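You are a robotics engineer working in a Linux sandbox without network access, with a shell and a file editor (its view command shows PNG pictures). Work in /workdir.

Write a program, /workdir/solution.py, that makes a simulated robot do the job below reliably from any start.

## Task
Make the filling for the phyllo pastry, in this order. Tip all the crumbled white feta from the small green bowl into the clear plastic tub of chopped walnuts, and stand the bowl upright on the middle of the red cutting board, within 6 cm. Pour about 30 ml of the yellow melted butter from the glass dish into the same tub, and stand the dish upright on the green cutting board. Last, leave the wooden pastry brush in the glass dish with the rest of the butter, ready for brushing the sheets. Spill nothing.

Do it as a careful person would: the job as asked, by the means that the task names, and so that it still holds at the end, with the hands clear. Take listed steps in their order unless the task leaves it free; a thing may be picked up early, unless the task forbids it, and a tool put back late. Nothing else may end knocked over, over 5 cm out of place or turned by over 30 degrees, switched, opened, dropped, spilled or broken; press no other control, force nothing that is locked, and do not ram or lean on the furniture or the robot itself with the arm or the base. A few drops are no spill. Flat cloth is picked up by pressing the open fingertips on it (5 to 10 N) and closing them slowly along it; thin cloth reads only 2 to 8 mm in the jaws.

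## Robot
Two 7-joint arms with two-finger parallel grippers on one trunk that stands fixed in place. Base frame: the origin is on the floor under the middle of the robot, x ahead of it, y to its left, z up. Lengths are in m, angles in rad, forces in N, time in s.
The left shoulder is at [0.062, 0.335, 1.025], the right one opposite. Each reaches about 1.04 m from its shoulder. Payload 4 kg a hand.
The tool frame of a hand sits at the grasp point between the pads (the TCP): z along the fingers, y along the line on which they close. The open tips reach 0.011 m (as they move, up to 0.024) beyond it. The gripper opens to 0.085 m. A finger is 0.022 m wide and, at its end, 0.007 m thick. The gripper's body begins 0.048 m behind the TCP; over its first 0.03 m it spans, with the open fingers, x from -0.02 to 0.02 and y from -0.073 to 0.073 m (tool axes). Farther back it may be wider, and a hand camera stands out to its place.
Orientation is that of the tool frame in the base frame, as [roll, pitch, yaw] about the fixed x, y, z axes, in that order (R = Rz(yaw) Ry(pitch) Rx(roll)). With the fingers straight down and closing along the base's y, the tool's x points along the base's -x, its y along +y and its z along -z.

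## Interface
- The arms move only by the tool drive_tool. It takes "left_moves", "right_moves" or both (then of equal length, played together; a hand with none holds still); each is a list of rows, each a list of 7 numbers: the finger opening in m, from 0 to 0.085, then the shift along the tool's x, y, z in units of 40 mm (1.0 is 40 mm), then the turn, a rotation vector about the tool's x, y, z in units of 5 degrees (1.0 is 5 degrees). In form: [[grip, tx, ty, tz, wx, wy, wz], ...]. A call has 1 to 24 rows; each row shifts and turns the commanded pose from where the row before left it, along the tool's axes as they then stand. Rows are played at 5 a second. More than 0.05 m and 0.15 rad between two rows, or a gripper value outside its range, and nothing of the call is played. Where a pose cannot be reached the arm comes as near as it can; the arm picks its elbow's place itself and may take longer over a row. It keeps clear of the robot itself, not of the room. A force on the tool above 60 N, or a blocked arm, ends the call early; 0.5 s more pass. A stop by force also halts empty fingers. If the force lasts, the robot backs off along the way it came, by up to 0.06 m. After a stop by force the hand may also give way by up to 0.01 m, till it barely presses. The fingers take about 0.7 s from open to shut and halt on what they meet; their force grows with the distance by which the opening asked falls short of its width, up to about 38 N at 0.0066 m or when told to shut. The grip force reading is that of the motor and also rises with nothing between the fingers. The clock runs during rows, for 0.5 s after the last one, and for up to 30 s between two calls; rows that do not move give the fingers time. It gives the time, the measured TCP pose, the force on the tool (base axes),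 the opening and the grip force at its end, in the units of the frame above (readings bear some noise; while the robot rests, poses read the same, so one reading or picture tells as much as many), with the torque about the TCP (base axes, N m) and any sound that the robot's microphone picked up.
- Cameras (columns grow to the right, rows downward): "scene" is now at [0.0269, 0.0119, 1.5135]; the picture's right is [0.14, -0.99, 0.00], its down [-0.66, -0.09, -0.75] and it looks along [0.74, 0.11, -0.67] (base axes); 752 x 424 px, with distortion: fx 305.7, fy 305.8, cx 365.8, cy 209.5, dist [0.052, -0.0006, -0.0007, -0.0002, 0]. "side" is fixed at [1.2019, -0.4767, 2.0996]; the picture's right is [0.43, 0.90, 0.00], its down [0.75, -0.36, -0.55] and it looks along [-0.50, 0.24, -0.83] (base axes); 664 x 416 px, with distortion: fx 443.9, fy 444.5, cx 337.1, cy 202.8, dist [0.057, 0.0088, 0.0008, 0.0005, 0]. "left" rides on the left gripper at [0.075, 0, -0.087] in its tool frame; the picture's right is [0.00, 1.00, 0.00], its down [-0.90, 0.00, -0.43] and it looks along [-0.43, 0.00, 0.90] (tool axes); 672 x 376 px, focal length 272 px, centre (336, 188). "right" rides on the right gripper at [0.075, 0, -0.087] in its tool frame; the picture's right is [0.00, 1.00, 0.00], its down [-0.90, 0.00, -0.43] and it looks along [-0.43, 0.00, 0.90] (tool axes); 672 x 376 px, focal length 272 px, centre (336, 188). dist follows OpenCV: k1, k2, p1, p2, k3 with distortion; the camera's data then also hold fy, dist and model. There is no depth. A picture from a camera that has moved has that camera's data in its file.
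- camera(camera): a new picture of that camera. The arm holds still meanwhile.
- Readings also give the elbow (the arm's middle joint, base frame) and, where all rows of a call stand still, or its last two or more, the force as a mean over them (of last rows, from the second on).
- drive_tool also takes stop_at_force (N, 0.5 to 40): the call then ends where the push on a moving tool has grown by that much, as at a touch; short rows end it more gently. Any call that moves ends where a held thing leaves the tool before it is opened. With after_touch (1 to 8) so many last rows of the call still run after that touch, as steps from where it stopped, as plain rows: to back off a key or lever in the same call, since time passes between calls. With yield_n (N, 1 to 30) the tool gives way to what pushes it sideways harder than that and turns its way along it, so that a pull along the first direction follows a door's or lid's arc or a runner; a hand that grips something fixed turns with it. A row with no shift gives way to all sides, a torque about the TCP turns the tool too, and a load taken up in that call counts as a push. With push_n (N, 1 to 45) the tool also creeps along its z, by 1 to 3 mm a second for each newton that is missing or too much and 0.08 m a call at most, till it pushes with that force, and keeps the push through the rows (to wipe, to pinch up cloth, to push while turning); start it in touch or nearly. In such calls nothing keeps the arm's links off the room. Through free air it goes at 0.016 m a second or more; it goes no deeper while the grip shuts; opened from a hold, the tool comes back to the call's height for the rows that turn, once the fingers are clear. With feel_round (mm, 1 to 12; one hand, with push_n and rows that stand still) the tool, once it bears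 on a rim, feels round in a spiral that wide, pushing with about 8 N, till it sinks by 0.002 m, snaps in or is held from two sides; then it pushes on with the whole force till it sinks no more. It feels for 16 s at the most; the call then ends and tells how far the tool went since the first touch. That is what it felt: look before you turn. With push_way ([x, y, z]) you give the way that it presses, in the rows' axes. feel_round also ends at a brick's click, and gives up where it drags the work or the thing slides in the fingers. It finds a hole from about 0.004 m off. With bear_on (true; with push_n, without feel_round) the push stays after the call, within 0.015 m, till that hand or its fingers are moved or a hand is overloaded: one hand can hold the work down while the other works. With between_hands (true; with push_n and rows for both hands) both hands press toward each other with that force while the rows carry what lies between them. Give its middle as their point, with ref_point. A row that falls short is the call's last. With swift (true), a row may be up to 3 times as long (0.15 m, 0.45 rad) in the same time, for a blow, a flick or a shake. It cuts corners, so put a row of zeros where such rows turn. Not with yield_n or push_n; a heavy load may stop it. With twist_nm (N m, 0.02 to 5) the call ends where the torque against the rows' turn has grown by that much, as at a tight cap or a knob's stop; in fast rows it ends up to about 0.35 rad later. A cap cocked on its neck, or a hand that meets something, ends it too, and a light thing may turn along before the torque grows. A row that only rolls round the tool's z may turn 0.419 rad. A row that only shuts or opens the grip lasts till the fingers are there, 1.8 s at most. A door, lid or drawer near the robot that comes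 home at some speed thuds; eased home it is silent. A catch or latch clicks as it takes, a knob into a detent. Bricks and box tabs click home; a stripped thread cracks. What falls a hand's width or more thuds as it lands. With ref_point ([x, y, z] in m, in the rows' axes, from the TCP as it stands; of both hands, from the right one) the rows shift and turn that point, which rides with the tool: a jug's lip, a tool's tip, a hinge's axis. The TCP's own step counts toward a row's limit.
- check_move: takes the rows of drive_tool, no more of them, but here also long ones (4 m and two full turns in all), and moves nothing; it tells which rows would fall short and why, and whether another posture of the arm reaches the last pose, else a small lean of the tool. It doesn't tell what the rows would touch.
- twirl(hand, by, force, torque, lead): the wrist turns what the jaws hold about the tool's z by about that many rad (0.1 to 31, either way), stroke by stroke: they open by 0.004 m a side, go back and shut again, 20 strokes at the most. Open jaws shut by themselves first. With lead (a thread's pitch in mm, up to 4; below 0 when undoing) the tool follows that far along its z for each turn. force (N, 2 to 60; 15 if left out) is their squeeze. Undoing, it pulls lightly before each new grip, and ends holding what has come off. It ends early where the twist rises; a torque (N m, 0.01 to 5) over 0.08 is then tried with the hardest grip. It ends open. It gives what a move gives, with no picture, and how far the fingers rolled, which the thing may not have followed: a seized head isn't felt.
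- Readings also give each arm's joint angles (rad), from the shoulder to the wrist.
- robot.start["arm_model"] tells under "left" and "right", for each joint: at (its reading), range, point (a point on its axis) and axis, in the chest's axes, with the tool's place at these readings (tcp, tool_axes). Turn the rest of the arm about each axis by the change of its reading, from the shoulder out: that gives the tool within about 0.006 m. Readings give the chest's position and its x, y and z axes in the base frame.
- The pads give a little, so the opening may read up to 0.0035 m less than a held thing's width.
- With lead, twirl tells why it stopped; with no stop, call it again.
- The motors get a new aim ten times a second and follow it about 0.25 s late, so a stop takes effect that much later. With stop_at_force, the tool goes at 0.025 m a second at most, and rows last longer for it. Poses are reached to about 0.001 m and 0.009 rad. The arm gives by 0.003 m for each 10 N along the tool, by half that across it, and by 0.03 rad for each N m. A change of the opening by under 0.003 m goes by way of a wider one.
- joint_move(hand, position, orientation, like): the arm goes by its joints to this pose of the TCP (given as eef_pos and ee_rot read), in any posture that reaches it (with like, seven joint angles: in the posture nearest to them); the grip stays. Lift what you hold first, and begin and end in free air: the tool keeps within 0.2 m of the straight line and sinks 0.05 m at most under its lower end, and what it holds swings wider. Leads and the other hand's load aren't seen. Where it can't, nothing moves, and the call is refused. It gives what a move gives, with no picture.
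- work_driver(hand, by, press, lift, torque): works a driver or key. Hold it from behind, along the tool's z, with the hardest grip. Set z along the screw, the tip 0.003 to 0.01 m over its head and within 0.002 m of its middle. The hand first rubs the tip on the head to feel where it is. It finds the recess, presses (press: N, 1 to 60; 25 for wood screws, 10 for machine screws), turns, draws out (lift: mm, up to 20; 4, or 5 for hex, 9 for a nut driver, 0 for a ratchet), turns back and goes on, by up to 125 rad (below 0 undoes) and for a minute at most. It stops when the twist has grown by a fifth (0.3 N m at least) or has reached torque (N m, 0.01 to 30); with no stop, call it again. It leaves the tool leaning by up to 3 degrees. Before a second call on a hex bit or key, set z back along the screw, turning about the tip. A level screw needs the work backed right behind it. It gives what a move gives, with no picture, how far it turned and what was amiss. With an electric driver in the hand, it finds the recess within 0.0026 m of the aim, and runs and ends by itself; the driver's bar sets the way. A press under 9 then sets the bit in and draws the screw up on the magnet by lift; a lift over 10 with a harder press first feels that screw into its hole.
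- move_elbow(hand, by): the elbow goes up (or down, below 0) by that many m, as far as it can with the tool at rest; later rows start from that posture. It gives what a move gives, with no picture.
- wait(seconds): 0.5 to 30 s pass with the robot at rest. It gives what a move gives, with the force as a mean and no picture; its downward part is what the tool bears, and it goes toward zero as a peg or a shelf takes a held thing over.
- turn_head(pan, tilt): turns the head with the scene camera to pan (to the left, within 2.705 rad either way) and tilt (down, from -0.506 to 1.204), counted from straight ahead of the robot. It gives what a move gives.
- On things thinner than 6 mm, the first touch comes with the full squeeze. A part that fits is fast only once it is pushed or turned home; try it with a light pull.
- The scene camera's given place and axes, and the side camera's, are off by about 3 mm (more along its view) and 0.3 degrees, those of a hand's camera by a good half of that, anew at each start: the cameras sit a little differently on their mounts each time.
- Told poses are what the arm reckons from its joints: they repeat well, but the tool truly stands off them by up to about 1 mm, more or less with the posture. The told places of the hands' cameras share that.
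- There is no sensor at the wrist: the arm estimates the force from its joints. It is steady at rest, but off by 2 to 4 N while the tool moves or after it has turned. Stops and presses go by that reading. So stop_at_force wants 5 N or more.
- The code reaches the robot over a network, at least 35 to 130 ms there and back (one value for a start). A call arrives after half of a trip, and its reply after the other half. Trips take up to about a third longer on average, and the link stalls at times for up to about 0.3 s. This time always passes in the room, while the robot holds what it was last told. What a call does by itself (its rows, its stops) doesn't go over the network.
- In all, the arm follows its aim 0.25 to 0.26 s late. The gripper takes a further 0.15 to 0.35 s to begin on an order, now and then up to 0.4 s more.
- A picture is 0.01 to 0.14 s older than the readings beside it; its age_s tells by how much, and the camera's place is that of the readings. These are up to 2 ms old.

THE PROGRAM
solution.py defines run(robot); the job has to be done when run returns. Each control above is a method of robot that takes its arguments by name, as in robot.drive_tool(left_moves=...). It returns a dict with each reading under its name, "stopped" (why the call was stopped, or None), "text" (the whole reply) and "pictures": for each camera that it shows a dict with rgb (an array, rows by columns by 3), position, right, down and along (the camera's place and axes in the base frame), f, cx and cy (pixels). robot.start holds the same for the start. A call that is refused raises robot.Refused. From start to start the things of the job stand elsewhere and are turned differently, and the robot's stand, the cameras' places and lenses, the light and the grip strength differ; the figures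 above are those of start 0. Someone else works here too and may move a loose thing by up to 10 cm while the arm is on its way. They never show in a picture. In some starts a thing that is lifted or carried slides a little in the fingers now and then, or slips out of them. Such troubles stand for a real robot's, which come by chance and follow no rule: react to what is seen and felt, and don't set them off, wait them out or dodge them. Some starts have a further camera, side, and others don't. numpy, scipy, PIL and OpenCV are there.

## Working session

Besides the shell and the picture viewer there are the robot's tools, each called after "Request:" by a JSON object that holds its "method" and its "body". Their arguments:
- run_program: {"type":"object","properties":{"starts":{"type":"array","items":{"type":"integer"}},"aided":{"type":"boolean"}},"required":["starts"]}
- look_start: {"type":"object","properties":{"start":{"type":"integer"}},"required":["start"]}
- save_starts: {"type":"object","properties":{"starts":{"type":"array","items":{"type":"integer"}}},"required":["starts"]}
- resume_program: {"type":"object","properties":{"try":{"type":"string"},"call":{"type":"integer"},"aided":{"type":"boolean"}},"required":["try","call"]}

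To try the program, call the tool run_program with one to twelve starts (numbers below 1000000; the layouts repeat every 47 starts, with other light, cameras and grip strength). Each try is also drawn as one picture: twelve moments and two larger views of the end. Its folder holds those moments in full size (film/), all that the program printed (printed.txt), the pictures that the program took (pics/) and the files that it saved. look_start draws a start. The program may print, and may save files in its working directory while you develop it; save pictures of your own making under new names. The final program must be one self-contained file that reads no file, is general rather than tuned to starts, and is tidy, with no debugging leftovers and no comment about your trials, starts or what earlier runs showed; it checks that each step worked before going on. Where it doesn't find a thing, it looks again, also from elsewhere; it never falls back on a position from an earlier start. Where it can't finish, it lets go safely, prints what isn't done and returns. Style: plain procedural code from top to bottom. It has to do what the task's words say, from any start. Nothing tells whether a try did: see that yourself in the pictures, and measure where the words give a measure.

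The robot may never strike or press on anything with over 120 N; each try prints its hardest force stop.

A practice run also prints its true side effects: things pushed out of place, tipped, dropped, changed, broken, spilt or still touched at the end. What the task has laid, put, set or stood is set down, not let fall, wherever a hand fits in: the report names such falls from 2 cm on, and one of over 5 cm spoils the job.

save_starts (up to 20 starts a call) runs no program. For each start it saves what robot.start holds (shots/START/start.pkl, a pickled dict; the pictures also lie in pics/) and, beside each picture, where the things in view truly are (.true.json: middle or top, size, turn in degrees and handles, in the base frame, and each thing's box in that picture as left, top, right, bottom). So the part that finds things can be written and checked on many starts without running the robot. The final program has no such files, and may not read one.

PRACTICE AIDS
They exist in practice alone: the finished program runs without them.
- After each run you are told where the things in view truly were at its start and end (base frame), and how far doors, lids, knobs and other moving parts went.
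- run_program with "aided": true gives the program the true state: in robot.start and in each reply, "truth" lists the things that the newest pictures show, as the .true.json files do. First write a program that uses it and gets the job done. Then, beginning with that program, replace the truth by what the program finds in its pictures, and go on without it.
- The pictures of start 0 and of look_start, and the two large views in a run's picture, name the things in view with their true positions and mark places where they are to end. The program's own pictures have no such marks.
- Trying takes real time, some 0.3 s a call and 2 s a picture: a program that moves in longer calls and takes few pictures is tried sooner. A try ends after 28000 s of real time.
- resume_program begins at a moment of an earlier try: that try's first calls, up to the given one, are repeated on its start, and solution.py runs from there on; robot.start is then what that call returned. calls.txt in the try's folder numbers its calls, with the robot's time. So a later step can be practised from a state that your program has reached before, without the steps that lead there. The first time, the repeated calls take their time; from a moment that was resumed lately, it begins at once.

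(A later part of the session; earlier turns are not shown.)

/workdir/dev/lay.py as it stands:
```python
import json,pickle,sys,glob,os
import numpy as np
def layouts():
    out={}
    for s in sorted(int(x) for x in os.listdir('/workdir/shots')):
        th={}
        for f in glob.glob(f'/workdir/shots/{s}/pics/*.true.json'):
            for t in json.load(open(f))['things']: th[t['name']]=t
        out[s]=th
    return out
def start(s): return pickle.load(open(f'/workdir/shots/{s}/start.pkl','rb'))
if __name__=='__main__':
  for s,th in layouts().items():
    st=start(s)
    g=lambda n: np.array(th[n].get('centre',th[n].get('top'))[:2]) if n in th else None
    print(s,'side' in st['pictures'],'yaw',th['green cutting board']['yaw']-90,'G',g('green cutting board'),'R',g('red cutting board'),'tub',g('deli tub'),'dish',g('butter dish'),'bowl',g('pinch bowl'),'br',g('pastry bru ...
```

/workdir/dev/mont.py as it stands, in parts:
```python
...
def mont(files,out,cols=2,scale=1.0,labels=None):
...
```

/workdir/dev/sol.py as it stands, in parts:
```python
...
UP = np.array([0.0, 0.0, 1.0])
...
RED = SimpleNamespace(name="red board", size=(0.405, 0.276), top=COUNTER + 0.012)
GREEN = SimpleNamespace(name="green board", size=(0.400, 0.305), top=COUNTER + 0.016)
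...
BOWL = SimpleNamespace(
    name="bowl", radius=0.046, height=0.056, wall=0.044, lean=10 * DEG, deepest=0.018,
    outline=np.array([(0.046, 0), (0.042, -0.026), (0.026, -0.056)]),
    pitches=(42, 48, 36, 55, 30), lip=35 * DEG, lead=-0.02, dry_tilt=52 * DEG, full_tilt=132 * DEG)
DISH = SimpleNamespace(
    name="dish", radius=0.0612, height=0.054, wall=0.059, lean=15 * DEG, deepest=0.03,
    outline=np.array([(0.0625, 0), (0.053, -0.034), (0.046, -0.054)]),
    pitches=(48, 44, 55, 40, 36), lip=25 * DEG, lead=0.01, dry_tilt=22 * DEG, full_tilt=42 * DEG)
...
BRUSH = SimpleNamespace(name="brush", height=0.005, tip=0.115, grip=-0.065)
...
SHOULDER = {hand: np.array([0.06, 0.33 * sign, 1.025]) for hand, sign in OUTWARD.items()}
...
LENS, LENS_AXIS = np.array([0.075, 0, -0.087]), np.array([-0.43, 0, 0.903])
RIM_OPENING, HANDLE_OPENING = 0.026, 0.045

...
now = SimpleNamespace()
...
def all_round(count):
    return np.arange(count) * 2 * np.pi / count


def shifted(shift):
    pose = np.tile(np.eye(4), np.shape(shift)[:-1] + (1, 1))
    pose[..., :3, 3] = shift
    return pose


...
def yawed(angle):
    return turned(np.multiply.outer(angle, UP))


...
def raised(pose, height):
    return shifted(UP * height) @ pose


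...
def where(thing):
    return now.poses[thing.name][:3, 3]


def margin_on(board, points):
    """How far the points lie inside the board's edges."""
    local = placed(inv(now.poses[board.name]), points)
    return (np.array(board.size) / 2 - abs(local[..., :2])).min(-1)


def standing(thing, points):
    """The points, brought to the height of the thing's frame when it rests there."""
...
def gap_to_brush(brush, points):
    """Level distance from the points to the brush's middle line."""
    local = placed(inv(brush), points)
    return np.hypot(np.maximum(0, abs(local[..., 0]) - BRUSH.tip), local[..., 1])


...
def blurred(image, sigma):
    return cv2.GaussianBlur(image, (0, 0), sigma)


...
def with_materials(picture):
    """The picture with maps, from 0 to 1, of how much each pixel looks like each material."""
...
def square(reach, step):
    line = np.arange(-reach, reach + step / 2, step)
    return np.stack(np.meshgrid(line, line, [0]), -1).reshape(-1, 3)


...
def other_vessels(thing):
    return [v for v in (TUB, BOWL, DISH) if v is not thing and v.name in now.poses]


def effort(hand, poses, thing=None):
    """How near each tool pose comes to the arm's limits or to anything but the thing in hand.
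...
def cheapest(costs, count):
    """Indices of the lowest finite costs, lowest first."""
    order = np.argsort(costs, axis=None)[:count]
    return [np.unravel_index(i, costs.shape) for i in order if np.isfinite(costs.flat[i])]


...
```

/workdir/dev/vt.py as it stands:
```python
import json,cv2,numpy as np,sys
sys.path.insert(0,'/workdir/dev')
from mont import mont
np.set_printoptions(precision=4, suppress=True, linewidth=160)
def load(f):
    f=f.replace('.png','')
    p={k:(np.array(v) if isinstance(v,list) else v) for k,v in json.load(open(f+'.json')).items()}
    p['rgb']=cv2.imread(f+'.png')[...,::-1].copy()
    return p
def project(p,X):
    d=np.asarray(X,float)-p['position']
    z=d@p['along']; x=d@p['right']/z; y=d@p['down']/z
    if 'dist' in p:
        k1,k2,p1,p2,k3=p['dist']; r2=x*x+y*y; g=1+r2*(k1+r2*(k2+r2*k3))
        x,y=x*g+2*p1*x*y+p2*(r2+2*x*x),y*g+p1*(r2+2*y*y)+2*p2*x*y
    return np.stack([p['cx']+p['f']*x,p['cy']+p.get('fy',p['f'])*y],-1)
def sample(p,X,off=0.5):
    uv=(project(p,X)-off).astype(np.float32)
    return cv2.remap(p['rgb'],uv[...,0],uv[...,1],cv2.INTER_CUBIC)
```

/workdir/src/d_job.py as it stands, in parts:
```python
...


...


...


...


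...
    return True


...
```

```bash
    patches = ndimage.label(ndimage.binary_dilation(coloured, iterations=2))[0] * coloured
    if not coloured.any():
        return False
    points = grid[patches.ravel() == np.bincount(patches[coloured]).argmax(), :2]
    middle, size, angle = cv2.minAreaRect(points.astype(np.float32))
    if abs(np.sort(size)[::-1] - board.size).max() > 0.03:
        return False
    now.poses[board.name] = shifted([*middle, board.top]) @ yawed((angle + 90 * (size[0] < size[1])) * DEG)
    return True


def dish_radius(height):
    return DISH_FLOOR_RADIUS + (DISH.wall - DISH_FLOOR_RADIUS) * (1 - height / DISH_FLOOR)


def butter_below(level, tilt=0.0):
    """The millilitres in the tilted dish when the butter stands at a level above the middle of its rim."""
    heights, step = np.linspace(DISH_FLOOR, 0, 470, retstep=True)
    radii = dish_radius(heights)
    cut = np.clip((np.cos(tilt) * heights - level) / max(np.sin(tilt), 0.01) / radii, -1, 1)
    return 1e6 * step * (radii ** 2 * (np.arccos(cut) - cut * np.sqrt(1 - cut ** 2))).sum()


def butter_in(picture, dish):
    """The millilitres in the upright dish, from the line where the butter meets its far wall."""
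    levels = np.arange(DISH_FLOOR + 0.002, -0.012, 0.0001)
    spokes = heading(all_round(90))
    heights = levels - np.outer(spokes @ dish[2, :3], dish_radius(levels))
    points = placed(dish, spokes[:, None] * dish_radius(heights)[..., None] + heights[..., None] * UP)
    inward = (np.sin(DISH.lean) * UP - np.cos(DISH.lean) * spokes) @ dish[:3, :3].T
    facing = (unit(picture["position"] - points[:, 0]) * inward).sum(1) > 0.35
    pixels = project(picture, points[facing])
    upward = unit(pixels[:, -1:] - pixels[:, :1])
    drop = sample(picture["smooth"], pixels - 1.5 * upward) - sample(picture["smooth"], pixels + 1.5 * upward)
    edges = np.maximum(0, np.minimum(drop[..., 1], drop[..., 1] - drop[..., 2]))
    edges *= sample(picture["butter"], pixels - 3 * upward) * (sample(picture["open"], pixels) > 0.99)
    edges *= abs(levels - levels[edges.sum(0).argmax()]) < 0.003
    edges = ndimage.gaussian_filter1d(edges, 3, axis=1)
    clear = edges.max(1) > max(20, 0.6 * edges.max())
    if clear.sum() < 4:
        raise Setback("the butter's level cannot be seen")
    return butter_below(np.median(levels[edges[clear].argmax(1)]))


def feta_in(picture, bowl):
    """Whether the upright bowl shows crumbs on its smooth floor."""
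    floor = np.vstack([ring(0.006, -0.045, 8), ring(0.012, -0.045)])
    return share_of(picture, "crumbs", bowl[None], floor)[0] > 0.25


E
cat > d_job.py <<'E'
# ---------------------------------------------------------------- finding things

def head_picture(pan):
    now.readings = now.robot.turn_head(pan=float(pan), tilt=0.75)
    return take_picture("scene")


def find_boards():
    for hand in SHOULDER:
        park(hand, unwind=True)
    first = now.readings["head pan, tilt"][0]
    for pan in (0, 0.4, -0.4, 0.9, -0.9):
        picture = head_picture(first + pan)
        for board in (RED, GREEN):
            if board.name not in now.poses:
                recognise_board(picture, board)
        if RED.name in now.poses and GREEN.name in now.poses:
            glimpse(picture, TUB, (where(RED) + where(GREEN)) / 2, 0.36)
            glimpse(picture, BRUSH, where(RED), 0.24)
            return
    raise Setback("the cutting boards were not found")


def look_at(hand, target, distance, slant=0.0):
    """A picture of the target by the hand's camera, from the side by the slant; None if out of reach."""
    yaws, pitches = np.arange(-60, 61, 20) * DEG, np.arange(65, 10, -5) * DEG
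    turns = pointing(bearing(target - SHOULDER[hand]) + yaws[:, None], pitches)
    poses = shifted(target) @ turns @ shifted(-LENS - distance * LENS_AXIS)
    costs = effort(hand, poses) + abs(yaws[:, None] - slant) + abs(pitches - (55 * DEG - 0.6 * abs(slant)))
    for index in cheapest(costs, 1):
        travel(hand, poses[index])
        return take_picture(hand)
    return None


def nearest_hand(point):
    return min(SHOULDER, key=lambda hand: norm(point - SHOULDER[hand]))


def look_closely(hand, thing):
    """Looks for the thing where it was last seen, from up to three sides. Tells whether it is there."""
    for distance, slant in ((0.24, 0), (0.3, 0.7), (0.3, -0.7)):
        near = where(thing)
        picture = look_at(hand, near, distance, slant) or look_at(nearest_hand(near), near, distance, slant)
        if picture and recognise(picture, thing, near, 0.16):
            for neighbour in (TUB, BOWL, DISH):
                if neighbour is not thing:
                    recognise(picture, neighbour, near, 0.2)
            return True
    return False


def find(hand, thing):
    """Finds the thing, with this hand's camera if it can; searches the workplace if it must."""
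    if thing.name in now.poses and look_closely(hand, thing):
        return
    middle, leftward = (where(RED) + where(GREEN)) / 2, unit(where(GREEN) - where(RED))
    back = np.cross(leftward, UP)
    back *= np.sign(back @ middle)
    views = [(hand, middle + 0.25 * back - 0.15 * leftward), ("scene", middle)]
    views += [(None, middle + far * back + left * leftward)
              for far, left in ((0.25, -0.35), (0.25, 0.05), (0, -0.3), (-0.1, 0), (0, 0.3))]
    for camera, target in views:
        if camera == "scene":
            for busy in sorted(now.out):
                park(busy)
            picture = head_picture(bearing(target))
        else:
            picture = look_at(camera or nearest_hand(target), target, 0.42)
        if picture and glimpse(picture, thing, target, 0.48) and look_closely(hand, thing):
            return
    now.poses.pop(thing.name, None)
    raise Setback(f"the {thing.name} was not found")


# ---------------------------------------------------------------- handling the bowl and the dish

def pinch(vessel, side, pitch):
    """The hold on the vessel's wall at its -x side, with the fingers along the rim and pitched down."""
    depth = min(vessel.deepest, 0.053 * np.sin(pitch))
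    behind = min(depth / np.tan(pitch), 0.0375 * np.cos(pitch))
    ahead = min(depth * np.tan(pitch), 0.022 * np.sin(pitch))
    chord = vessel.wall - (behind + ahead) ** 2 / (16 * vessel.radius)
    return (shifted([-chord, 0, 0]) @ pitched(-vessel.lean) @ shifted([0, side * (behind - ahead) / 2, -depth])
            @ pointing(side * np.pi / 2, pitch) @ shifted([0.011, 0, -0.024]))


def backed_off(grips):
    """Where the open fingers are just clear of the rim."""
    return grips @ shifted([0.02, 0, -0.055])


def grip_options(hand, vessel, hold, spots):
    """Tool poses and their costs for the vessel upright at each of the spots, turned every way."""
    grips = shifted(np.reshape(spots, (-1, 1, 3))) @ yawed(all_round(48)) @ hold
    return grips, (effort(hand, grips, vessel) + effort(hand, backed_off(grips), vessel)) / 2


def tipped(vessel, hold, way, tilt):
    """The tool pose with the vessel tilted toward the way, its lip over the tub and its foot just above it."""
    below_lip = ((vessel.outline - [vessel.radius, 0]) @ [np.sin(tilt), -np.cos(tilt)]).max()
    lip = shifted(where(TUB) + UP * (0.014 + below_lip)) @ yawed(way) @ shifted([vessel.lead, 0, 0])
    return lip @ pitched(tilt) @ shifted([-vessel.radius, 0, 0]) @ yawed(-np.sign(hold[1, 2]) * vessel.lip) @ hold


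def tipping(vessel, hold, way, start, end, step=8 * DEG):
    return [tipped(vessel, hold, way, tilt) for tilt in np.linspace(start, end, int(abs(end - start) / step) + 2)]


def pour_options(hand, vessel, hold):
    ways = all_round(36)
    return ways, effort(hand, np.array(tipping(vessel, hold, ways, 0, vessel.full_tilt, 30 * DEG)), vessel).max(0)


def room_at(vessel, spots):
    """How much room is left round the vessel if it stands at each of the spots."""
    gaps = [norm((spots - where(other))[:, :2], axis=1) - other.radius for other in other_vessels(vessel)]
    if BRUSH.name in now.poses:
        gaps.append(gap_to_brush(now.poses[BRUSH.name], spots) - 0.023)
    return np.min([np.ones(len(spots)), *gaps], 0) - vessel.radius


def final_spots(vessel):
    """Where the vessel may end, with a cost that grows away from the middle of its board."""
    if vessel is BOWL:
        offsets = np.vstack([ring(0, 0, 1), ring(0.02, 0, 8), ring(0.038, 0, 12)])
        spots, costs = standing(vessel, where(RED) + offsets), 40 * norm(offsets, axis=1)
    else:
        offsets = square(0.1, 0.05) * [1, 0.55, 0]
        spots, costs = standing(vessel, placed(now.poses[GREEN.name], offsets)), 6 * norm(offsets, axis=1)
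    return spots, np.where(room_at(vessel, spots) > 0.01, costs, np.inf)


def carry_options(hand, vessel, pitches, spots, spot_costs, pours):
    """The ways in which the hand can pick the vessel up, pour from it and stand it on one of the spots."""
    options = []
    for (rank, pitch), side in product(enumerate(pitches), (1, -1)):
        hold = pinch(vessel, side, pitch * DEG)
        grips, costs = grip_options(hand, vessel, hold, where(vessel))
        for index in cheapest(costs, 1):
            cost = 0.3 * rank + 0.5 * costs[index]
            cost += (grip_options(hand, vessel, hold, spots)[1].min(1) + spot_costs).min()
            cost += pour_options(hand, vessel, hold)[1].min() if pours else 0
            if np.isfinite(cost):
                options.append(SimpleNamespace(cost=cost, hand=hand, hold=hold, grip=grips[index]))
    return options


def best_first(options):
    """The options by cost; a change of hands costs extra."""
    return sorted(options, key=lambda option: option.cost + 0.7 * (option.hand not in now.out))


def check_hold(hand, vessel):
    """Measures how the vessel sits in the fingers. Gives the picture and the vessel's pose."""
    picture = take_picture(hand)
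    pose, strength = fit_rim(picture, vessel, tool_pose(hand) @ inv(now.hold), (0.004, 0.004, 0.004, 0.07, 0.07))
    if strength < 0.25:
        raise Setback(f"the {vessel.name} does not sit in the fingers as it should")
    now.hold = inv(pose) @ tool_pose(hand)
    return picture, pose


def pick_up_vessel(vessel, options):
    """Lifts the vessel by the best of the options. Gives the hand that holds it."""
    if not options:
        raise Setback(f"no hand can take the {vessel.name} from where it stands")
    choice = best_first(options)[0]
    hand, planned_at = choice.hand, where(vessel)
    now.opening[hand] = RIM_OPENING
    travel(hand, backed_off(choice.grip))
    if not recognise(take_picture(hand), vessel, planned_at, 0.16) or norm(where(vessel) - planned_at) > 0.012:
        raise Setback(f"the {vessel.name} is not where it was")
    grip = shifted((where(vessel) - planned_at) * [1, 1, 0]) @ choice.grip
    move(hand, [backed_off(grip), grip], 0.07)
    width = set_fingers(hand, 0.0)
    if not 0.003 < width < 0.015:
        set_fingers(hand, RIM_OPENING)
        move(hand, [backed_off(grip)], 0.07)
        raise Setback(f"the fingers missed the wall of the {vessel.name}")
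    now.held, now.hold, now.holder = vessel, choice.hold, hand
    move(hand, [aloft(hand, grip, vessel, now.hold)], 0.08)
    check_hold(hand, vessel)
    return hand


def carry(hand, goals, costs, then=lambda index: []):
    """Carries the held thing to the best goal from which the arm can go on. Gives that goal's index."""
    turning = 1 - goals[..., :3, 2] @ tool_pose(hand)[:3, 2]
    for index in cheapest(costs + 0.1 * turning, 25):
        way = route_to(hand, goals[index])
        if in_reach(hand, way + then(index)):
            move(hand, way, *((0.13, 0.45) if now.held is DISH else (0.2, 0.65)))
            return index
    raise Setback(f"the arm cannot take the {now.held.name} where it has to go")


def stand_down(hand, vessel, spots, spot_costs):
    """Stands the held vessel on the best of the spots, lets go, and checks that it stands there."""
    grips, costs = grip_options(hand, vessel, now.hold, spots)
    index = carry(hand, raised(grips, 0.03), costs + spot_costs[:, None], lambda at: [grips[at]])
    goal = grips[index] @ inv(now.hold)
    check_hold(hand, vessel)
    grip = goal @ now.hold
    move(hand, [raised(grip, 0.008)], 0.05, 0.2)
    for _ in range(3):
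        if tool_pose(hand)[2, 3] > grip[2, 3] + 0.004:
            drive(hand, [raised(grip, -0.005)], 0.012, 0.2, stop_at_force=6)
    set_fingers(hand, RIM_OPENING)
    now.held, now.poses[vessel.name] = None, goal
    move(hand, [backed_off(tool_pose(hand))], 0.08)
    picture = take_picture(hand)
    if not recognise(picture, vessel, goal[:3, 3], 0.04):
        raise Setback(f"the {vessel.name} is not where it was set down")
    return picture


def tilt_over_tub(hand, vessel, way):
    """Tilts the vessel as far as nothing runs out yet, and checks that its lip is over the tub."""
    move(hand, tipping(vessel, now.hold, way, 0, vessel.dry_tilt), 0.1, 0.3)
    picture, pose = check_hold(hand, vessel)
    hidden = [placed(pose, ring(vessel.radius + 0.003))]
    aimed_at = where(TUB)
    if not recognise(masked(picture, hidden), TUB, aimed_at, 0.16) or norm(where(TUB) - aimed_at) > 0.025:
        raise Setback("the tub is not where it was")


def bring_to_tub(hand, vessel):
    """Brings the held vessel upright over the tub. Gives the way in which it will be tilted."""
    ways, costs = pour_options(hand, vessel, now.hold)
    return ways[carry(hand, tipped(vessel, now.hold, ways, 0), costs,
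                      lambda at: tipping(vessel, now.hold, ways[at], 0, vessel.full_tilt, 20 * DEG))]


def tip_feta(hand):
    way = bring_to_tub(hand, BOWL)
    tilt_over_tub(hand, BOWL, way)
    move(hand, tipping(BOWL, now.hold, way, BOWL.dry_tilt, BOWL.full_tilt), 0.1, 0.2)
    now.readings = now.robot.wait(seconds=1)
    move(hand, tipping(BOWL, now.hold, way, BOWL.full_tilt, 0), 0.15, 0.6)
    now.poured[BOWL.name] = True


def pour_butter(hand):
    """Pours in rounds: tilts the dish till it holds only what is to stay, then measures it upright."""
    way = bring_to_tub(hand, DISH)
    tilts = np.arange(24, 60, 0.5) * DEG
    holds = np.array([butter_below(0.0023 - DISH.radius * np.sin(tilt), tilt) for tilt in tilts])
    tilt = None
    for _ in range(7):
        now.readings = now.robot.wait(seconds=1)
        left = butter_in(*check_hold(hand, DISH))
        now.butter_at_first = now.butter_at_first or left
        missing = BUTTER_ML - (now.butter_at_first - left)
        if missing < 3.5:
            now.poured[DISH.name] = True
            return
        keep = left - 0.7 * missing if tilt is None else np.interp(tilt, tilts, holds) - min(missing, 20)
        tilt = np.interp(-keep, -holds, tilts)
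        tilt_over_tub(hand, DISH, way)
        move(hand, tipping(DISH, now.hold, way, DISH.dry_tilt, tilt), 0.04, 0.09)
        now.readings = now.robot.wait(seconds=2.5)
        move(hand, tipping(DISH, now.hold, way, tilt, 0), 0.1, 0.25)
    raise Setback("the butter does not run as it should")


def fetch_nearer(vessel, hand):
    """Moves the vessel over the bare counter into the hand's reach, with whichever hand gets at it."""
    start, along = where(vessel), now.poses[GREEN.name][:3, 0]
    forward = np.cross(along, UP) * -np.sign(np.cross(along, UP) @ start)
    spots = standing(vessel, [start + far * forward + aside * along
                              for far in np.arange(0.03, 0.2, 0.02) for aside in (0, 0.04, -0.04, 0.08, -0.08)])
    free = (room_at(vessel, spots) > 0.03) & (margin_on(GREEN, spots) < -0.18) & (abs(margin_on(RED, spots)) > 0.06)
    costs = (4 * norm(spots - start, axis=1) + 10 * abs((spots - start) @ along)
             + 40 * np.maximum(0, norm(spots - SHOULDER[hand], axis=1) - 0.93))
    costs = np.where(free, costs, np.inf)
    options = [option for helper in SHOULDER
               for option in carry_options(helper, vessel, (44, 40, 36, 32, 28, 24), spots, costs, False)]
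    stand_down(pick_up_vessel(vessel, options), vessel, spots, costs)


def empty_and_stand(vessel, board, pour):
    """Pours from the vessel, unless that is done, and stands it on its board."""
    pours = not now.poured[vessel.name]
    hand = nearest_hand(where(board))
    if pours:
        find(hand, TUB)
    for _ in range(3):
        find(hand, vessel)
        options = [option for either in SHOULDER
                   for option in carry_options(either, vessel, vessel.pitches, *final_spots(vessel), pours)]
        if options:
            break
        fetch_nearer(vessel, hand)
    hand = pick_up_vessel(vessel, options)
    if pours:
        pour(hand)
    return stand_down(hand, vessel, *final_spots(vessel))


# ---------------------------------------------------------------- handling the brush

def brush_holds():
    """Holds across the handle, leaning along it, with the lowest corner of the pads just above the board."""
    holds, costs = [], []
    for yaw, pitch in product((0, np.pi), np.array([90, 75, 60, 45, 105]) * DEG):
        height = 0.0015 - BRUSH.height + 0.0235 * np.sin(pitch) + 0.011 * abs(np.cos(pitch))
        holds.append(shifted([BRUSH.grip - 0.012 * np.cos(yaw) * np.cos(pitch), 0, height]) @ pointing(yaw, pitch))
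        costs.append(np.cos(pitch) ** 2)
    return np.array(holds), np.array(costs)


def ways_into_dish(rim):
    """Ways of the brush into the dish: down into the middle, then on till its bristles are at the far wall."""
    stages = [shifted([ahead, 0, DISH_FLOOR + above]) @ pitched(slope * DEG) @ shifted([-BRUSH.tip, 0, BRUSH.height])
              for ahead, above, slope in ((0.008, 0.07, 33), (0.012, 0.006, 37), (0.036, 0, 28))]
    return (shifted(rim) @ yawed(all_round(24)))[:, None] @ np.array(stages)


def ways_aside():
    """Ways of the brush down onto an end of the red board, clear of its middle and of the vessels."""
    poses = np.array([now.poses[RED.name] @ shifted([along, 0, BRUSH.height + 0.0005]) @ yawed(yaw * DEG)
                      for along, yaw in product((0.115, -0.115), (90, -90, 75, -75, 105, -105))])
    poses = poses[[all(gap_to_brush(pose, where(v)) > v.radius + 0.03 for v in other_vessels(BRUSH)) for pose in poses]]
    return np.stack([raised(poses, 0.04), raised(poses, 0.01), poses], 1)


def brush_costs(hand, brush, ways):
    """For each hold: the cost of taking the brush from a pose and laying it down by the best of the ways."""
    holds, costs = brush_holds()
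    taking = np.maximum(effort(hand, brush @ holds), effort(hand, raised(brush @ holds, 0.05)))
    return costs + taking + effort(hand, ways[:, :, None] @ holds).max(1).min(0, initial=np.inf)


def brush_options(ways):
    return [SimpleNamespace(cost=cost, hand=hand, hold=hold, ways=ways) for hand in SHOULDER
            for hold, cost in zip(brush_holds()[0], brush_costs(hand, now.poses[BRUSH.name], ways))
            if np.isfinite(cost)]


def move_brush(options):
    """Picks the brush up and lays it down by the best of the options. Gives the hand that did it."""
    if not options:
        raise Setback("no hand can take the brush from where it lies")
    choice = best_first(options)[0]
    hand, hold, planned_at = choice.hand, choice.hold, where(BRUSH)
    now.opening[hand] = HANDLE_OPENING
    travel(hand, raised(now.poses[BRUSH.name] @ hold, 0.05))
    if not recognise(take_picture(hand), BRUSH, planned_at, 0.04) or norm(where(BRUSH) - planned_at) > 0.02:
        raise Setback("the brush is not where it was")
    grip = now.poses[BRUSH.name] @ hold
    move(hand, [raised(grip, 0.03), grip], 0.05)
    if not 0.012 < set_fingers(hand, 0.0) < 0.028:
        raise Setback("the fingers missed the handle of the brush")
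    now.held, now.hold, now.holder = BRUSH, hold, hand
    move(hand, [raised(grip, 0.05)], 0.08)
    ways = choice.ways @ hold
    index = carry(hand, ways[:, 0], effort(hand, ways).max(1), lambda at: list(ways[at]))
    move(hand, ways[index][:2], 0.07)
    move(hand, ways[index][2:], 0.03, 0.15)
    set_fingers(hand, HANDLE_OPENING)
    now.held, now.poses[BRUSH.name] = None, choice.ways[index][-1]
    move(hand, [tool_pose(hand) @ shifted([0, 0, -0.04])], 0.1)
    return hand


def lay_brush_aside(dish_rim):
    """Lays the brush on an end of the red board, from where a hand can take it on to the dish."""
    options, ways = [], ways_aside()
    onward = np.min([brush_costs(hand, ways[:, -1:], ways_into_dish(dish_rim)).min(1) for hand in SHOULDER], 0)
    for index in cheapest(onward, len(ways)):
        for option in brush_options(ways[index][None]):
            option.cost += onward[index]
            options.append(option)
    find(move_brush(options), BRUSH)


def brush_in_dish(hand):
    """Whether the brush leans in the dish, with its bristles down in the butter."""
    picture = look_at(hand, where(DISH), 0.3, 0.7)
    return True


# ---------------------------------------------------------------- the job

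def add_feta():
    find(nearest_hand(where(RED)), BRUSH)
    if gap_to_brush(now.poses[BRUSH.name], where(RED)) < BOWL.radius + 0.035:
        lay_brush_aside(standing(DISH, where(GREEN)))
    picture = empty_and_stand(BOWL, RED, tip_feta)
    if feta_in(picture, now.poses[BOWL.name]):
        now.poured[BOWL.name] = False
        raise Setback("feta is left in the bowl")


def add_butter():
    empty_and_stand(DISH, GREEN, pour_butter)


def leave_brush():
    find(nearest_hand(where(DISH)), BRUSH)
    if not brush_options(ways_into_dish(where(DISH))):
        lay_brush_aside(where(DISH))
    if not brush_in_dish(move_brush(brush_options(ways_into_dish(where(DISH))))):
        raise Setback("the brush does not lean in the dish")


def clear_hands():
    for hand in sorted(now.out):
        park(hand)


def let_go():
    """Puts whatever is held back where it was taken from, and opens the fingers."""
    hand, thing = now.holder, now.held
    if thing is BRUSH:
        move(hand, route_to(hand, raised(now.poses[BRUSH.name] @ now.hold, 0.002)), 0.1)
    elif thing:
        pose = tool_pose(hand) @ inv(now.hold)
        level = pose @ turned(unit(np.cross(UP, pose[2, :3])) * tilt_of(pose))
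        move(hand, [aloft(hand, level @ now.hold, thing, now.hold)], 0.08, 0.3)
        stand_down(hand, thing, where(thing)[None], np.zeros(1))
    now.held = None
    for hand in sorted(now.out):
        if now.opening[hand] == 0:
            set_fingers(hand, HANDLE_OPENING)


def attempt(step):
    """Tries a step a few times, each time with empty hands. Tells whether it worked."""
    for _ in range(5):
        try:
            let_go()
            step()
            return True
        except (Setback, now.robot.Refused) as setback:
            print(f"Setback: {setback}")
    return False


def run(robot):
    vars(now).update(
        robot=robot, readings=robot.start, poses={}, out=set(), opening=dict.fromkeys(SHOULDER, 0.085),
        held=None, hold=None, holder=None, poured={BOWL.name: False, DISH.name: False}, butter_at_first=None)
    steps = [(find_boards, "find the cutting boards"),
             (add_feta, "tip the feta into the tub and stand the bowl on the red board"),
             (add_butter, "pour the butter into the tub and stand the dish on the green board"),
             (leave_brush, "leave the brush in the dish")]
    while steps and attempt(steps[0][0]):
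        steps.pop(0)
    attempt(clear_hands)
    for _, task in steps:
        print(f"Not done: {task}.")
E
cd ../dev; cat > build.sh <<'E'
#!/bin/bash
# build.sh [hook...]: joins the parts into dev/sol.py, and with the hooks into solution.py
cd /workdir; cat src/[a-d]_*.py > dev/sol.py; cp dev/sol.py solution.py
for h in "$@"; do cat dev/$h.py >> solution.py; done
python3 -m py_compile solution.py
E
chmod +x build.sh; ./build.sh
cat > p1.py <<'E'
from lay import layouts,start
from sol import *
import time
np.set_printoptions(precision=2,suppress=True,linewidth=200)
def world(th):
    c=lambda n: np.array(th[n].get('centre',th[n].get('top')))
    vars(now).update(poses={},out=set(),held=None,hold=None)
    now.poses[RED.name]=shifted(c('red cutting board'))@yawed(th['red cutting board']['yaw']*DEG)@shifted([0.02,0,0])
    now.poses[GREEN.name]=shifted(c('green cutting board'))@yawed(th['green cutting board']['yaw']*DEG)@shifted([0.012,0,0])
    for v,n in ((TUB,'deli tub'),(BOWL,'pinch bowl'),(DISH,'butter dish'),(BRUSH,'pastry brush')):
        now.poses[v.name]=shifted(standing(v,c(n)))@yawed(th[n]['yaw']*DEG*(v is BRUSH))
def d(o):
    if not o: return 'NONE'.ljust(18)
    o=best_first(o)[0]; z=o.hold[:3,2]
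    return '%s %+d p%2.0f c%.2f'%(o.hand[0],np.sign(z[1]),np.degrees(np.arccos(abs(z[1]))),o.cost) if abs(z[1])>0.01 else '%s f%d p%3.0f c%.2f'%(o.hand[0],o.hold[1,1]>0,np.degrees(np.arccos(-z[0]*o.hold[1,1])),o.cost)
if __name__=='__main__':
  for s,th in layouts().items():
    world(th); t=time.time(); out=[]
    true=dict(now.poses); p=masked(with_materials(start(s)['pictures']['scene']),[])
    for b in (RED,GREEN):
        ok=recognise_board(p,b); out.append('%2.0f'%(1000*norm(where(b)-true[b.name][:3,3])) if ok else '--')
    now.poses=dict(true)
    for th_,near,r in ((TUB,(where(RED)+where(GREEN))/2,0.36),(BRUSH,where(RED),0.24)):
        T,sc=best_match(p,th_,near,r); out.append('%s %3.0f %.2f'%(th_.name[0],1000*norm(placed(T,[-0.065*(th_ is BRUSH),0,0])-placed(true[th_.name],[-0.065*(th_ is BRUSH),0,0])),sc))
    t1=time.time()
    rim=standing(DISH,where(GREEN))
    out.append('| gap %.2f'%gap_to_brush(now.poses['brush'],where(RED)))
    if gap_to_brush(now.poses['brush'],where(RED))<0.081:
        import sol
        got=[]; sol.move_brush=lambda o: got.extend(o); sol.find=lambda *a: None
        lay_brush_aside(rim); out.append('aside '+d(got))
        if got: now.poses['brush']=best_first(got)[0].ways[0,-1]
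    else: out.append(' '*21)
    for v in (BOWL,DISH):
        o=[x for h in SHOULDER for x in carry_options(h,v,v.pitches,*final_spots(v),True)]; out.append(v.name+' '+d(o))
        now.poses[v.name]=shifted(standing(v,where(RED if v is BOWL else GREEN)))
    out.append('brush '+d(brush_options(ways_into_dish(rim))))
    print('%2d'%s,*out,'%.1f %.1f'%(t1-t,time.time()-t1))
E
python3 p1.py
```

```text
 0  6  4 t 315 0.71 b   5 0.36 | gap 0.05 aside r f0 p 75 c0.79 bowl r +1 p42 c0.21 dish NONE               brush l f0 p 45 c0.72 0.4 0.1
 1  7 -- t 431 0.69 b   6 0.60 | gap 0.05 aside l f1 p 90 c0.53 bowl l -1 p42 c0.94 dish l +1 p48 c0.14 brush l f1 p 75 c0.07 0.3 0.2
 2  8  9 t 148 0.67 b  11 0.53 | gap 0.00 aside r f1 p 60 c0.75 bowl r +1 p42 c0.20 dish l -1 p40 c1.04 brush NONE               0.3 0.2
 3  7  1 t  40 0.68 b   8 0.41 | gap 0.03 aside r f1 p 75 c0.13 bowl r +1 p42 c0.23 dish l +1 p48 c0.00 brush l f1 p 75 c0.07 0.3 0.3
 4  7  4 t  12 0.72 b   9 0.55 | gap 0.01 aside r f1 p 75 c0.32 bowl r +1 p42 c0.20 dish l +1 p48 c0.07 brush l f1 p 75 c0.33 0.4 0.2
 5  5  4 t   2 0.77 b  10 0.53 | gap 0.07 aside r f1 p 90 c0.68 bowl l -1 p30 c1.72 dish l +1 p48 c0.00 brush l f1 p 60 c0.26 0.3 0.2
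 6  4  6 t 296 0.68 b   6 0.78 | gap 0.01 aside r f1 p 75 c0.32 bowl r +1 p42 c0.20 dish l +1 p48 c0.00 brush l f1 p 75 c0.33 0.3 0.2
 7  5  2 t 578 0.71 b  73 0.22 | gap 0.10                       bowl r +1 p42 c0.20 dish l -1 p48 c0.28 brush l f0 p 45 c0.64 0.3 0.2
 8 12 10 t  43 0.70 b  16 0.36 | gap 0.07 aside r f1 p 45 c1.14 bowl r -1 p42 c0.19 dish l -1 p40 c1.04 brush NONE               0.3 0.2
 9  5  7 t 224 0.69 b   7 0.78 | gap 0.06 aside r f1 p 75 c0.62 bowl r -1 p42 c0.16 dish l -1 p48 c0.37 brush l f1 p 60 c0.51 0.3 0.2
10  5  8 t 135 0.73 b   6 0.49 | gap 0.01 aside l f1 p 90 c0.21 bowl l +1 p42 c0.83 dish l -1 p48 c0.14 brush l f1 p 75 c0.07 0.3 0.2
11 --  5 t 269 0.67 b   7 0.67 | gap 0.10                       bowl r -1 p42 c0.19 dish r -1 p44 c1.07 brush l f1 p 60 c0.93 0.3 0.1
12  9 13 t  20 0.69 b  10 0.26 | gap 0.07 aside r f0 p 75 c0.71 bowl r +1 p42 c0.15 dish l +1 p48 c0.00 brush l f0 p 45 c0.64 0.3 0.2
13  8 14 t 559 0.73 b   9 0.57 | gap 0.02 aside r f0 p 75 c0.77 bowl r +1 p42 c0.16 dish l -1 p48 c0.02 brush l f0 p 45 c0.70 0.3 0.2
14  5  1 t 123 0.69 b   5 0.63 | gap 0.08                       bowl r +1 p42 c0.22 dish r +1 p48 c0.91 brush l f0 p 45 c0.72 0.3 0.2
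15 --  2 t 263 0.65 b   7 0.43 | gap 0.00 aside r f1 p 90 c0.80 bowl r +1 p42 c0.60 dish r +1 p48 c0.00 brush r f1 p 60 c1.40 0.3 0.2
16  3  1 t 446 0.70 b   4 0.47 | gap 0.07 aside l f1 p 75 c0.24 bowl r +1 p42 c0.32 dish l -1 p44 c0.41 brush l f1 p 75 c0.32 0.3 0.2
17 -- 10 t  17 0.68 b  13 0.70 | gap 0.04 aside r f1 p 60 c0.61 bowl r -1 p36 c0.81 dish l -1 p48 c0.02 brush l f1 p 60 c0.79 0.3 0.2
18  1  4 t  17 0.68 b   1 0.33 | gap 0.09                       bowl r +1 p42 c0.20 dish l +1 p48 c0.00 brush NONE               0.3 0.2
19  7  6 t 286 0.74 b   4 0.56 | gap 0.01 aside r f1 p 75 c0.48 bowl r -1 p42 c0.16 dish l +1 p36 c1.35 brush l f1 p 60 c0.51 0.3 0.2
20  7 13 t 354 0.67 b   9 0.53 | gap 0.04 aside r f1 p 75 c0.57 bowl r -1 p42 c0.20 dish r +1 p48 c0.55 brush NONE               0.3 0.2
21  3  8 t  11 0.66 b 136 0.30 | gap 0.08 aside r f1 p 75 c0.32 bowl r +1 p42 c0.17 dish l +1 p48 c0.08 brush l f1 p 60 c0.79 0.3 0.2
22  7 10 t   9 0.74 b  97 0.27 | gap 0.01 aside l f1 p 75 c0.17 bowl l +1 p42 c0.88 dish l +1 p48 c0.07 brush l f1 p 75 c0.07 0.3 0.2
23 15  6 t  18 0.66 b  14 0.41 | gap 0.04 aside r f1 p 75 c0.32 bowl r +1 p42 c0.15 dish r +1 p44 c0.72 brush l f1 p 60 c0.79 0.3 0.1
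24  3  4 t  33 0.67 b   1 0.52 | gap 0.02 aside r f1 p 75 c0.37 bowl r +1 p42 c0.21 dish l +1 p48 c0.36 brush l f1 p 60 c0.79 0.4 0.3
25  2  9 t 281 0.76 b   1 0.30 | gap 0.01 aside r f1 p 75 c0.48 bowl r +1 p42 c0.21 dish l +1 p48 c0.00 brush l f1 p 60 c0.79 0.4 0.3
26  8  8 t 301 0.67 b   9 0.43 | gap 0.07 aside r f1 p 75 c0.39 bowl r +1 p42 c0.16 dish l +1 p48 c0.00 brush l f1 p 60 c0.26 0.3 0.2
27  8  5 t 223 0.74 b  90 0.24 | gap 0.06 aside r f1 p 75 c0.44 bowl r +1 p42 c0.21 dish r -1 p40 c1.65 brush l f1 p 60 c0.79 0.3 0.1
28  3  2 t 317 0.74 b   4 0.48 | gap 0.01 aside r f1 p 75 c0.52 bowl r +1 p42 c0.15 dish l +1 p44 c0.57 brush l f1 p 60 c0.26 0.3 0.2
29 12  7 t   8 0.72 b  21 0.49 | gap 0.03 aside r f1 p 75 c0.57 bowl r +1 p42 c0.19 dish r -1 p40 c1.53 brush NONE               0.3 0.1
30  2  9 t  30 0.65 b   5 0.24 | gap 0.04 aside r f1 p 90 c0.81 bowl r +1 p42 c0.53 dish r +1 p48 c0.00 brush r f1 p 60 c1.40 0.3 0.2
31  9  9 t 174 0.65 b   5 0.42 | gap 0.06 aside r f1 p 75 c0.36 bowl r -1 p42 c0.26 dish l +1 p44 c0.41 brush l f1 p 60 c0.26 0.3 0.2
32  6  2 t  43 0.69 b   7 0.37 | gap 0.09                       bowl r +1 p42 c0.16 dish r +1 p48 c0.79 brush NONE               0.3 0.2
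33  8  8 t 215 0.70 b   6 0.58 | gap 0.04 aside r f1 p 75 c0.63 bowl r -1 p42 c0.16 dish r +1 p48 c0.34 brush l f1 p 60 c0.79 0.3 0.2
34  8 17 t 427 0.75 b  10 0.46 | gap 0.03 aside r f1 p 75 c0.83 bowl r -1 p42 c0.40 dish NONE               brush l f1 p 60 c0.26 0.3 0.1
```

```bash
cd /workdir/src && python3 - <<'E'
s=open('d_job.py').read()
a=s.index("def ways_aside():"); b=s.index("def move_brush(")
s=s[:a]+'''def places_aside():
    """Poses of the brush on the red board, clear of its middle and of the vessels."""
    poses = now.poses[RED.name] @ shifted(square(0.14, 0.028) + UP * BRUSH.height)[:, None] @ yawed(all_round(24))
    poses = poses.reshape(-1, 4, 4)
    ends = poses[:, None, :3, 3] + np.array([[BRUSH.tip], [-BRUSH.tip]]) * poses[:, None, :3, 0]
    return np.array([pose for pose in poses[margin_on(RED, ends).min(1) > 0.015]
                     if gap_to_brush(pose, where(RED)) > 0.105
                     and all(gap_to_brush(pose, where(v)) > v.radius + 0.035 for v in other_vessels(BRUSH))])


def taking_costs(hand, brushes):
    """The cost of each hold on the brush lying at each of the poses."""
    holds, costs = brush_holds()
    grips = brushes[..., None, :, :] @ holds
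    return costs + np.maximum(effort(hand, grips), effort(hand, raised(grips, 0.05)))


def dipping_costs(hand):
    """The cost of laying the brush into the dish with each hold."""
    return effort(hand, ways_into_dish(where(DISH))[:, :, None] @ brush_holds()[0]).max(1).min(0)


def onward_costs(brushes):
    """The cost of taking the brush from each of the poses to the dish, once bowl and dish are on their boards."""
    present = now.poses
    now.poses = {**present, **{vessel.name: shifted(standing(vessel, where(board)))
                               for vessel, board in ((BOWL, RED), (DISH, GREEN)) if not now.poured[vessel.name]}}
    costs = np.min([(taking_costs(hand, brushes) + dipping_costs(hand)).min(-1) for hand in SHOULDER], 0)
    now.poses = present
    return costs


def options_aside():
    places, options = places_aside(), []
    onward = onward_costs(places)
    for hand in SHOULDER:
        costs = taking_costs(hand, now.poses[BRUSH.name]) + taking_costs(hand, places) + onward[:, None]
        for place, hold in cheapest(costs, 1):
            way = [raised(places[place], height) for height in (0.04, 0.01, 0.0005)]
            options.append(SimpleNamespace(
                cost=costs[place, hold], hand=hand, hold=brush_holds()[0][hold], ways=np.array([way])))
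    return options


def options_into_dish():
    options = []
    for hand in SHOULDER:
        costs = taking_costs(hand, now.poses[BRUSH.name]) + dipping_costs(hand)
        for hold in cheapest(costs, 1):
            options.append(SimpleNamespace(
                cost=costs[hold], hand=hand, hold=brush_holds()[0][hold], ways=ways_into_dish(where(DISH))))
    return options


'''+s[b:]
a=s.index("def lay_brush_aside("); b=s.index("def brush_in_dish(")
s=s[:a]+s[b:]
s=s.replace('''    find(nearest_hand(where(RED)), BRUSH)
    if gap_to_brush(now.poses[BRUSH.name], where(RED)) < BOWL.radius + 0.035:
        lay_brush_aside(standing(DISH, where(GREEN)))
''','''    hand = nearest_hand(where(RED))
    find(hand, BRUSH)
    brush = now.poses[BRUSH.name]
    if gap_to_brush(brush, where(RED)) < BOWL.radius + 0.04 or onward_costs(brush) > 1.3:
        find(move_brush(options_aside()), BRUSH)
''')
s=s.replace('''    if not brush_options(ways_into_dish(where(DISH))):
        lay_brush_aside(where(DISH))
    if not brush_in_dish(move_brush(brush_options(ways_into_dish(where(DISH))))):
''','''    if not options_into_dish():
        find(move_brush(options_aside()), BRUSH)
    if not brush_in_dish(move_brush(options_into_dish())):
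''')
open('d_job.py','w').write(s)
E
sed -i 's/0.026, 0.045$/0.026, 0.04/' a_head.py; cd ../dev; ./build.sh
cat > t8.py <<'E'
from lay import *
from sol import *
from vt import load,mont
ims=[]
for f in ('shots/0/pics/000_scene','shots/16/pics/000_scene','runs/005_start0/pics/022_right','runs/003_start3/pics/048_left'):
    p=with_materials(load('../'+f)); sm=p['smooth']
    down, across = np.gradient(np.log(sm.mean(2) + 20))
    xx, yy, xy = blurred(across * across, 2), blurred(down * down, 2), blurred(across * down, 2)
    grain = np.sqrt(np.maximum(0, (xx + yy) / 2 - np.hypot((xx - yy) / 2, xy)))
    ims+= [cv2.resize(x,(672,376)) for x in (p['rgb'][...,::-1].copy(), cv2.applyColorMap(np.clip(grain/0.08*255,0,255).astype(np.uint8),cv2.COLORMAP_JET), (np.dstack([p['wood']]*3)*255).astype(np.uint8))]
mont(ims,'m1.png',3,0.75)
E
python3 t8.py
```

```text
(no output)
```

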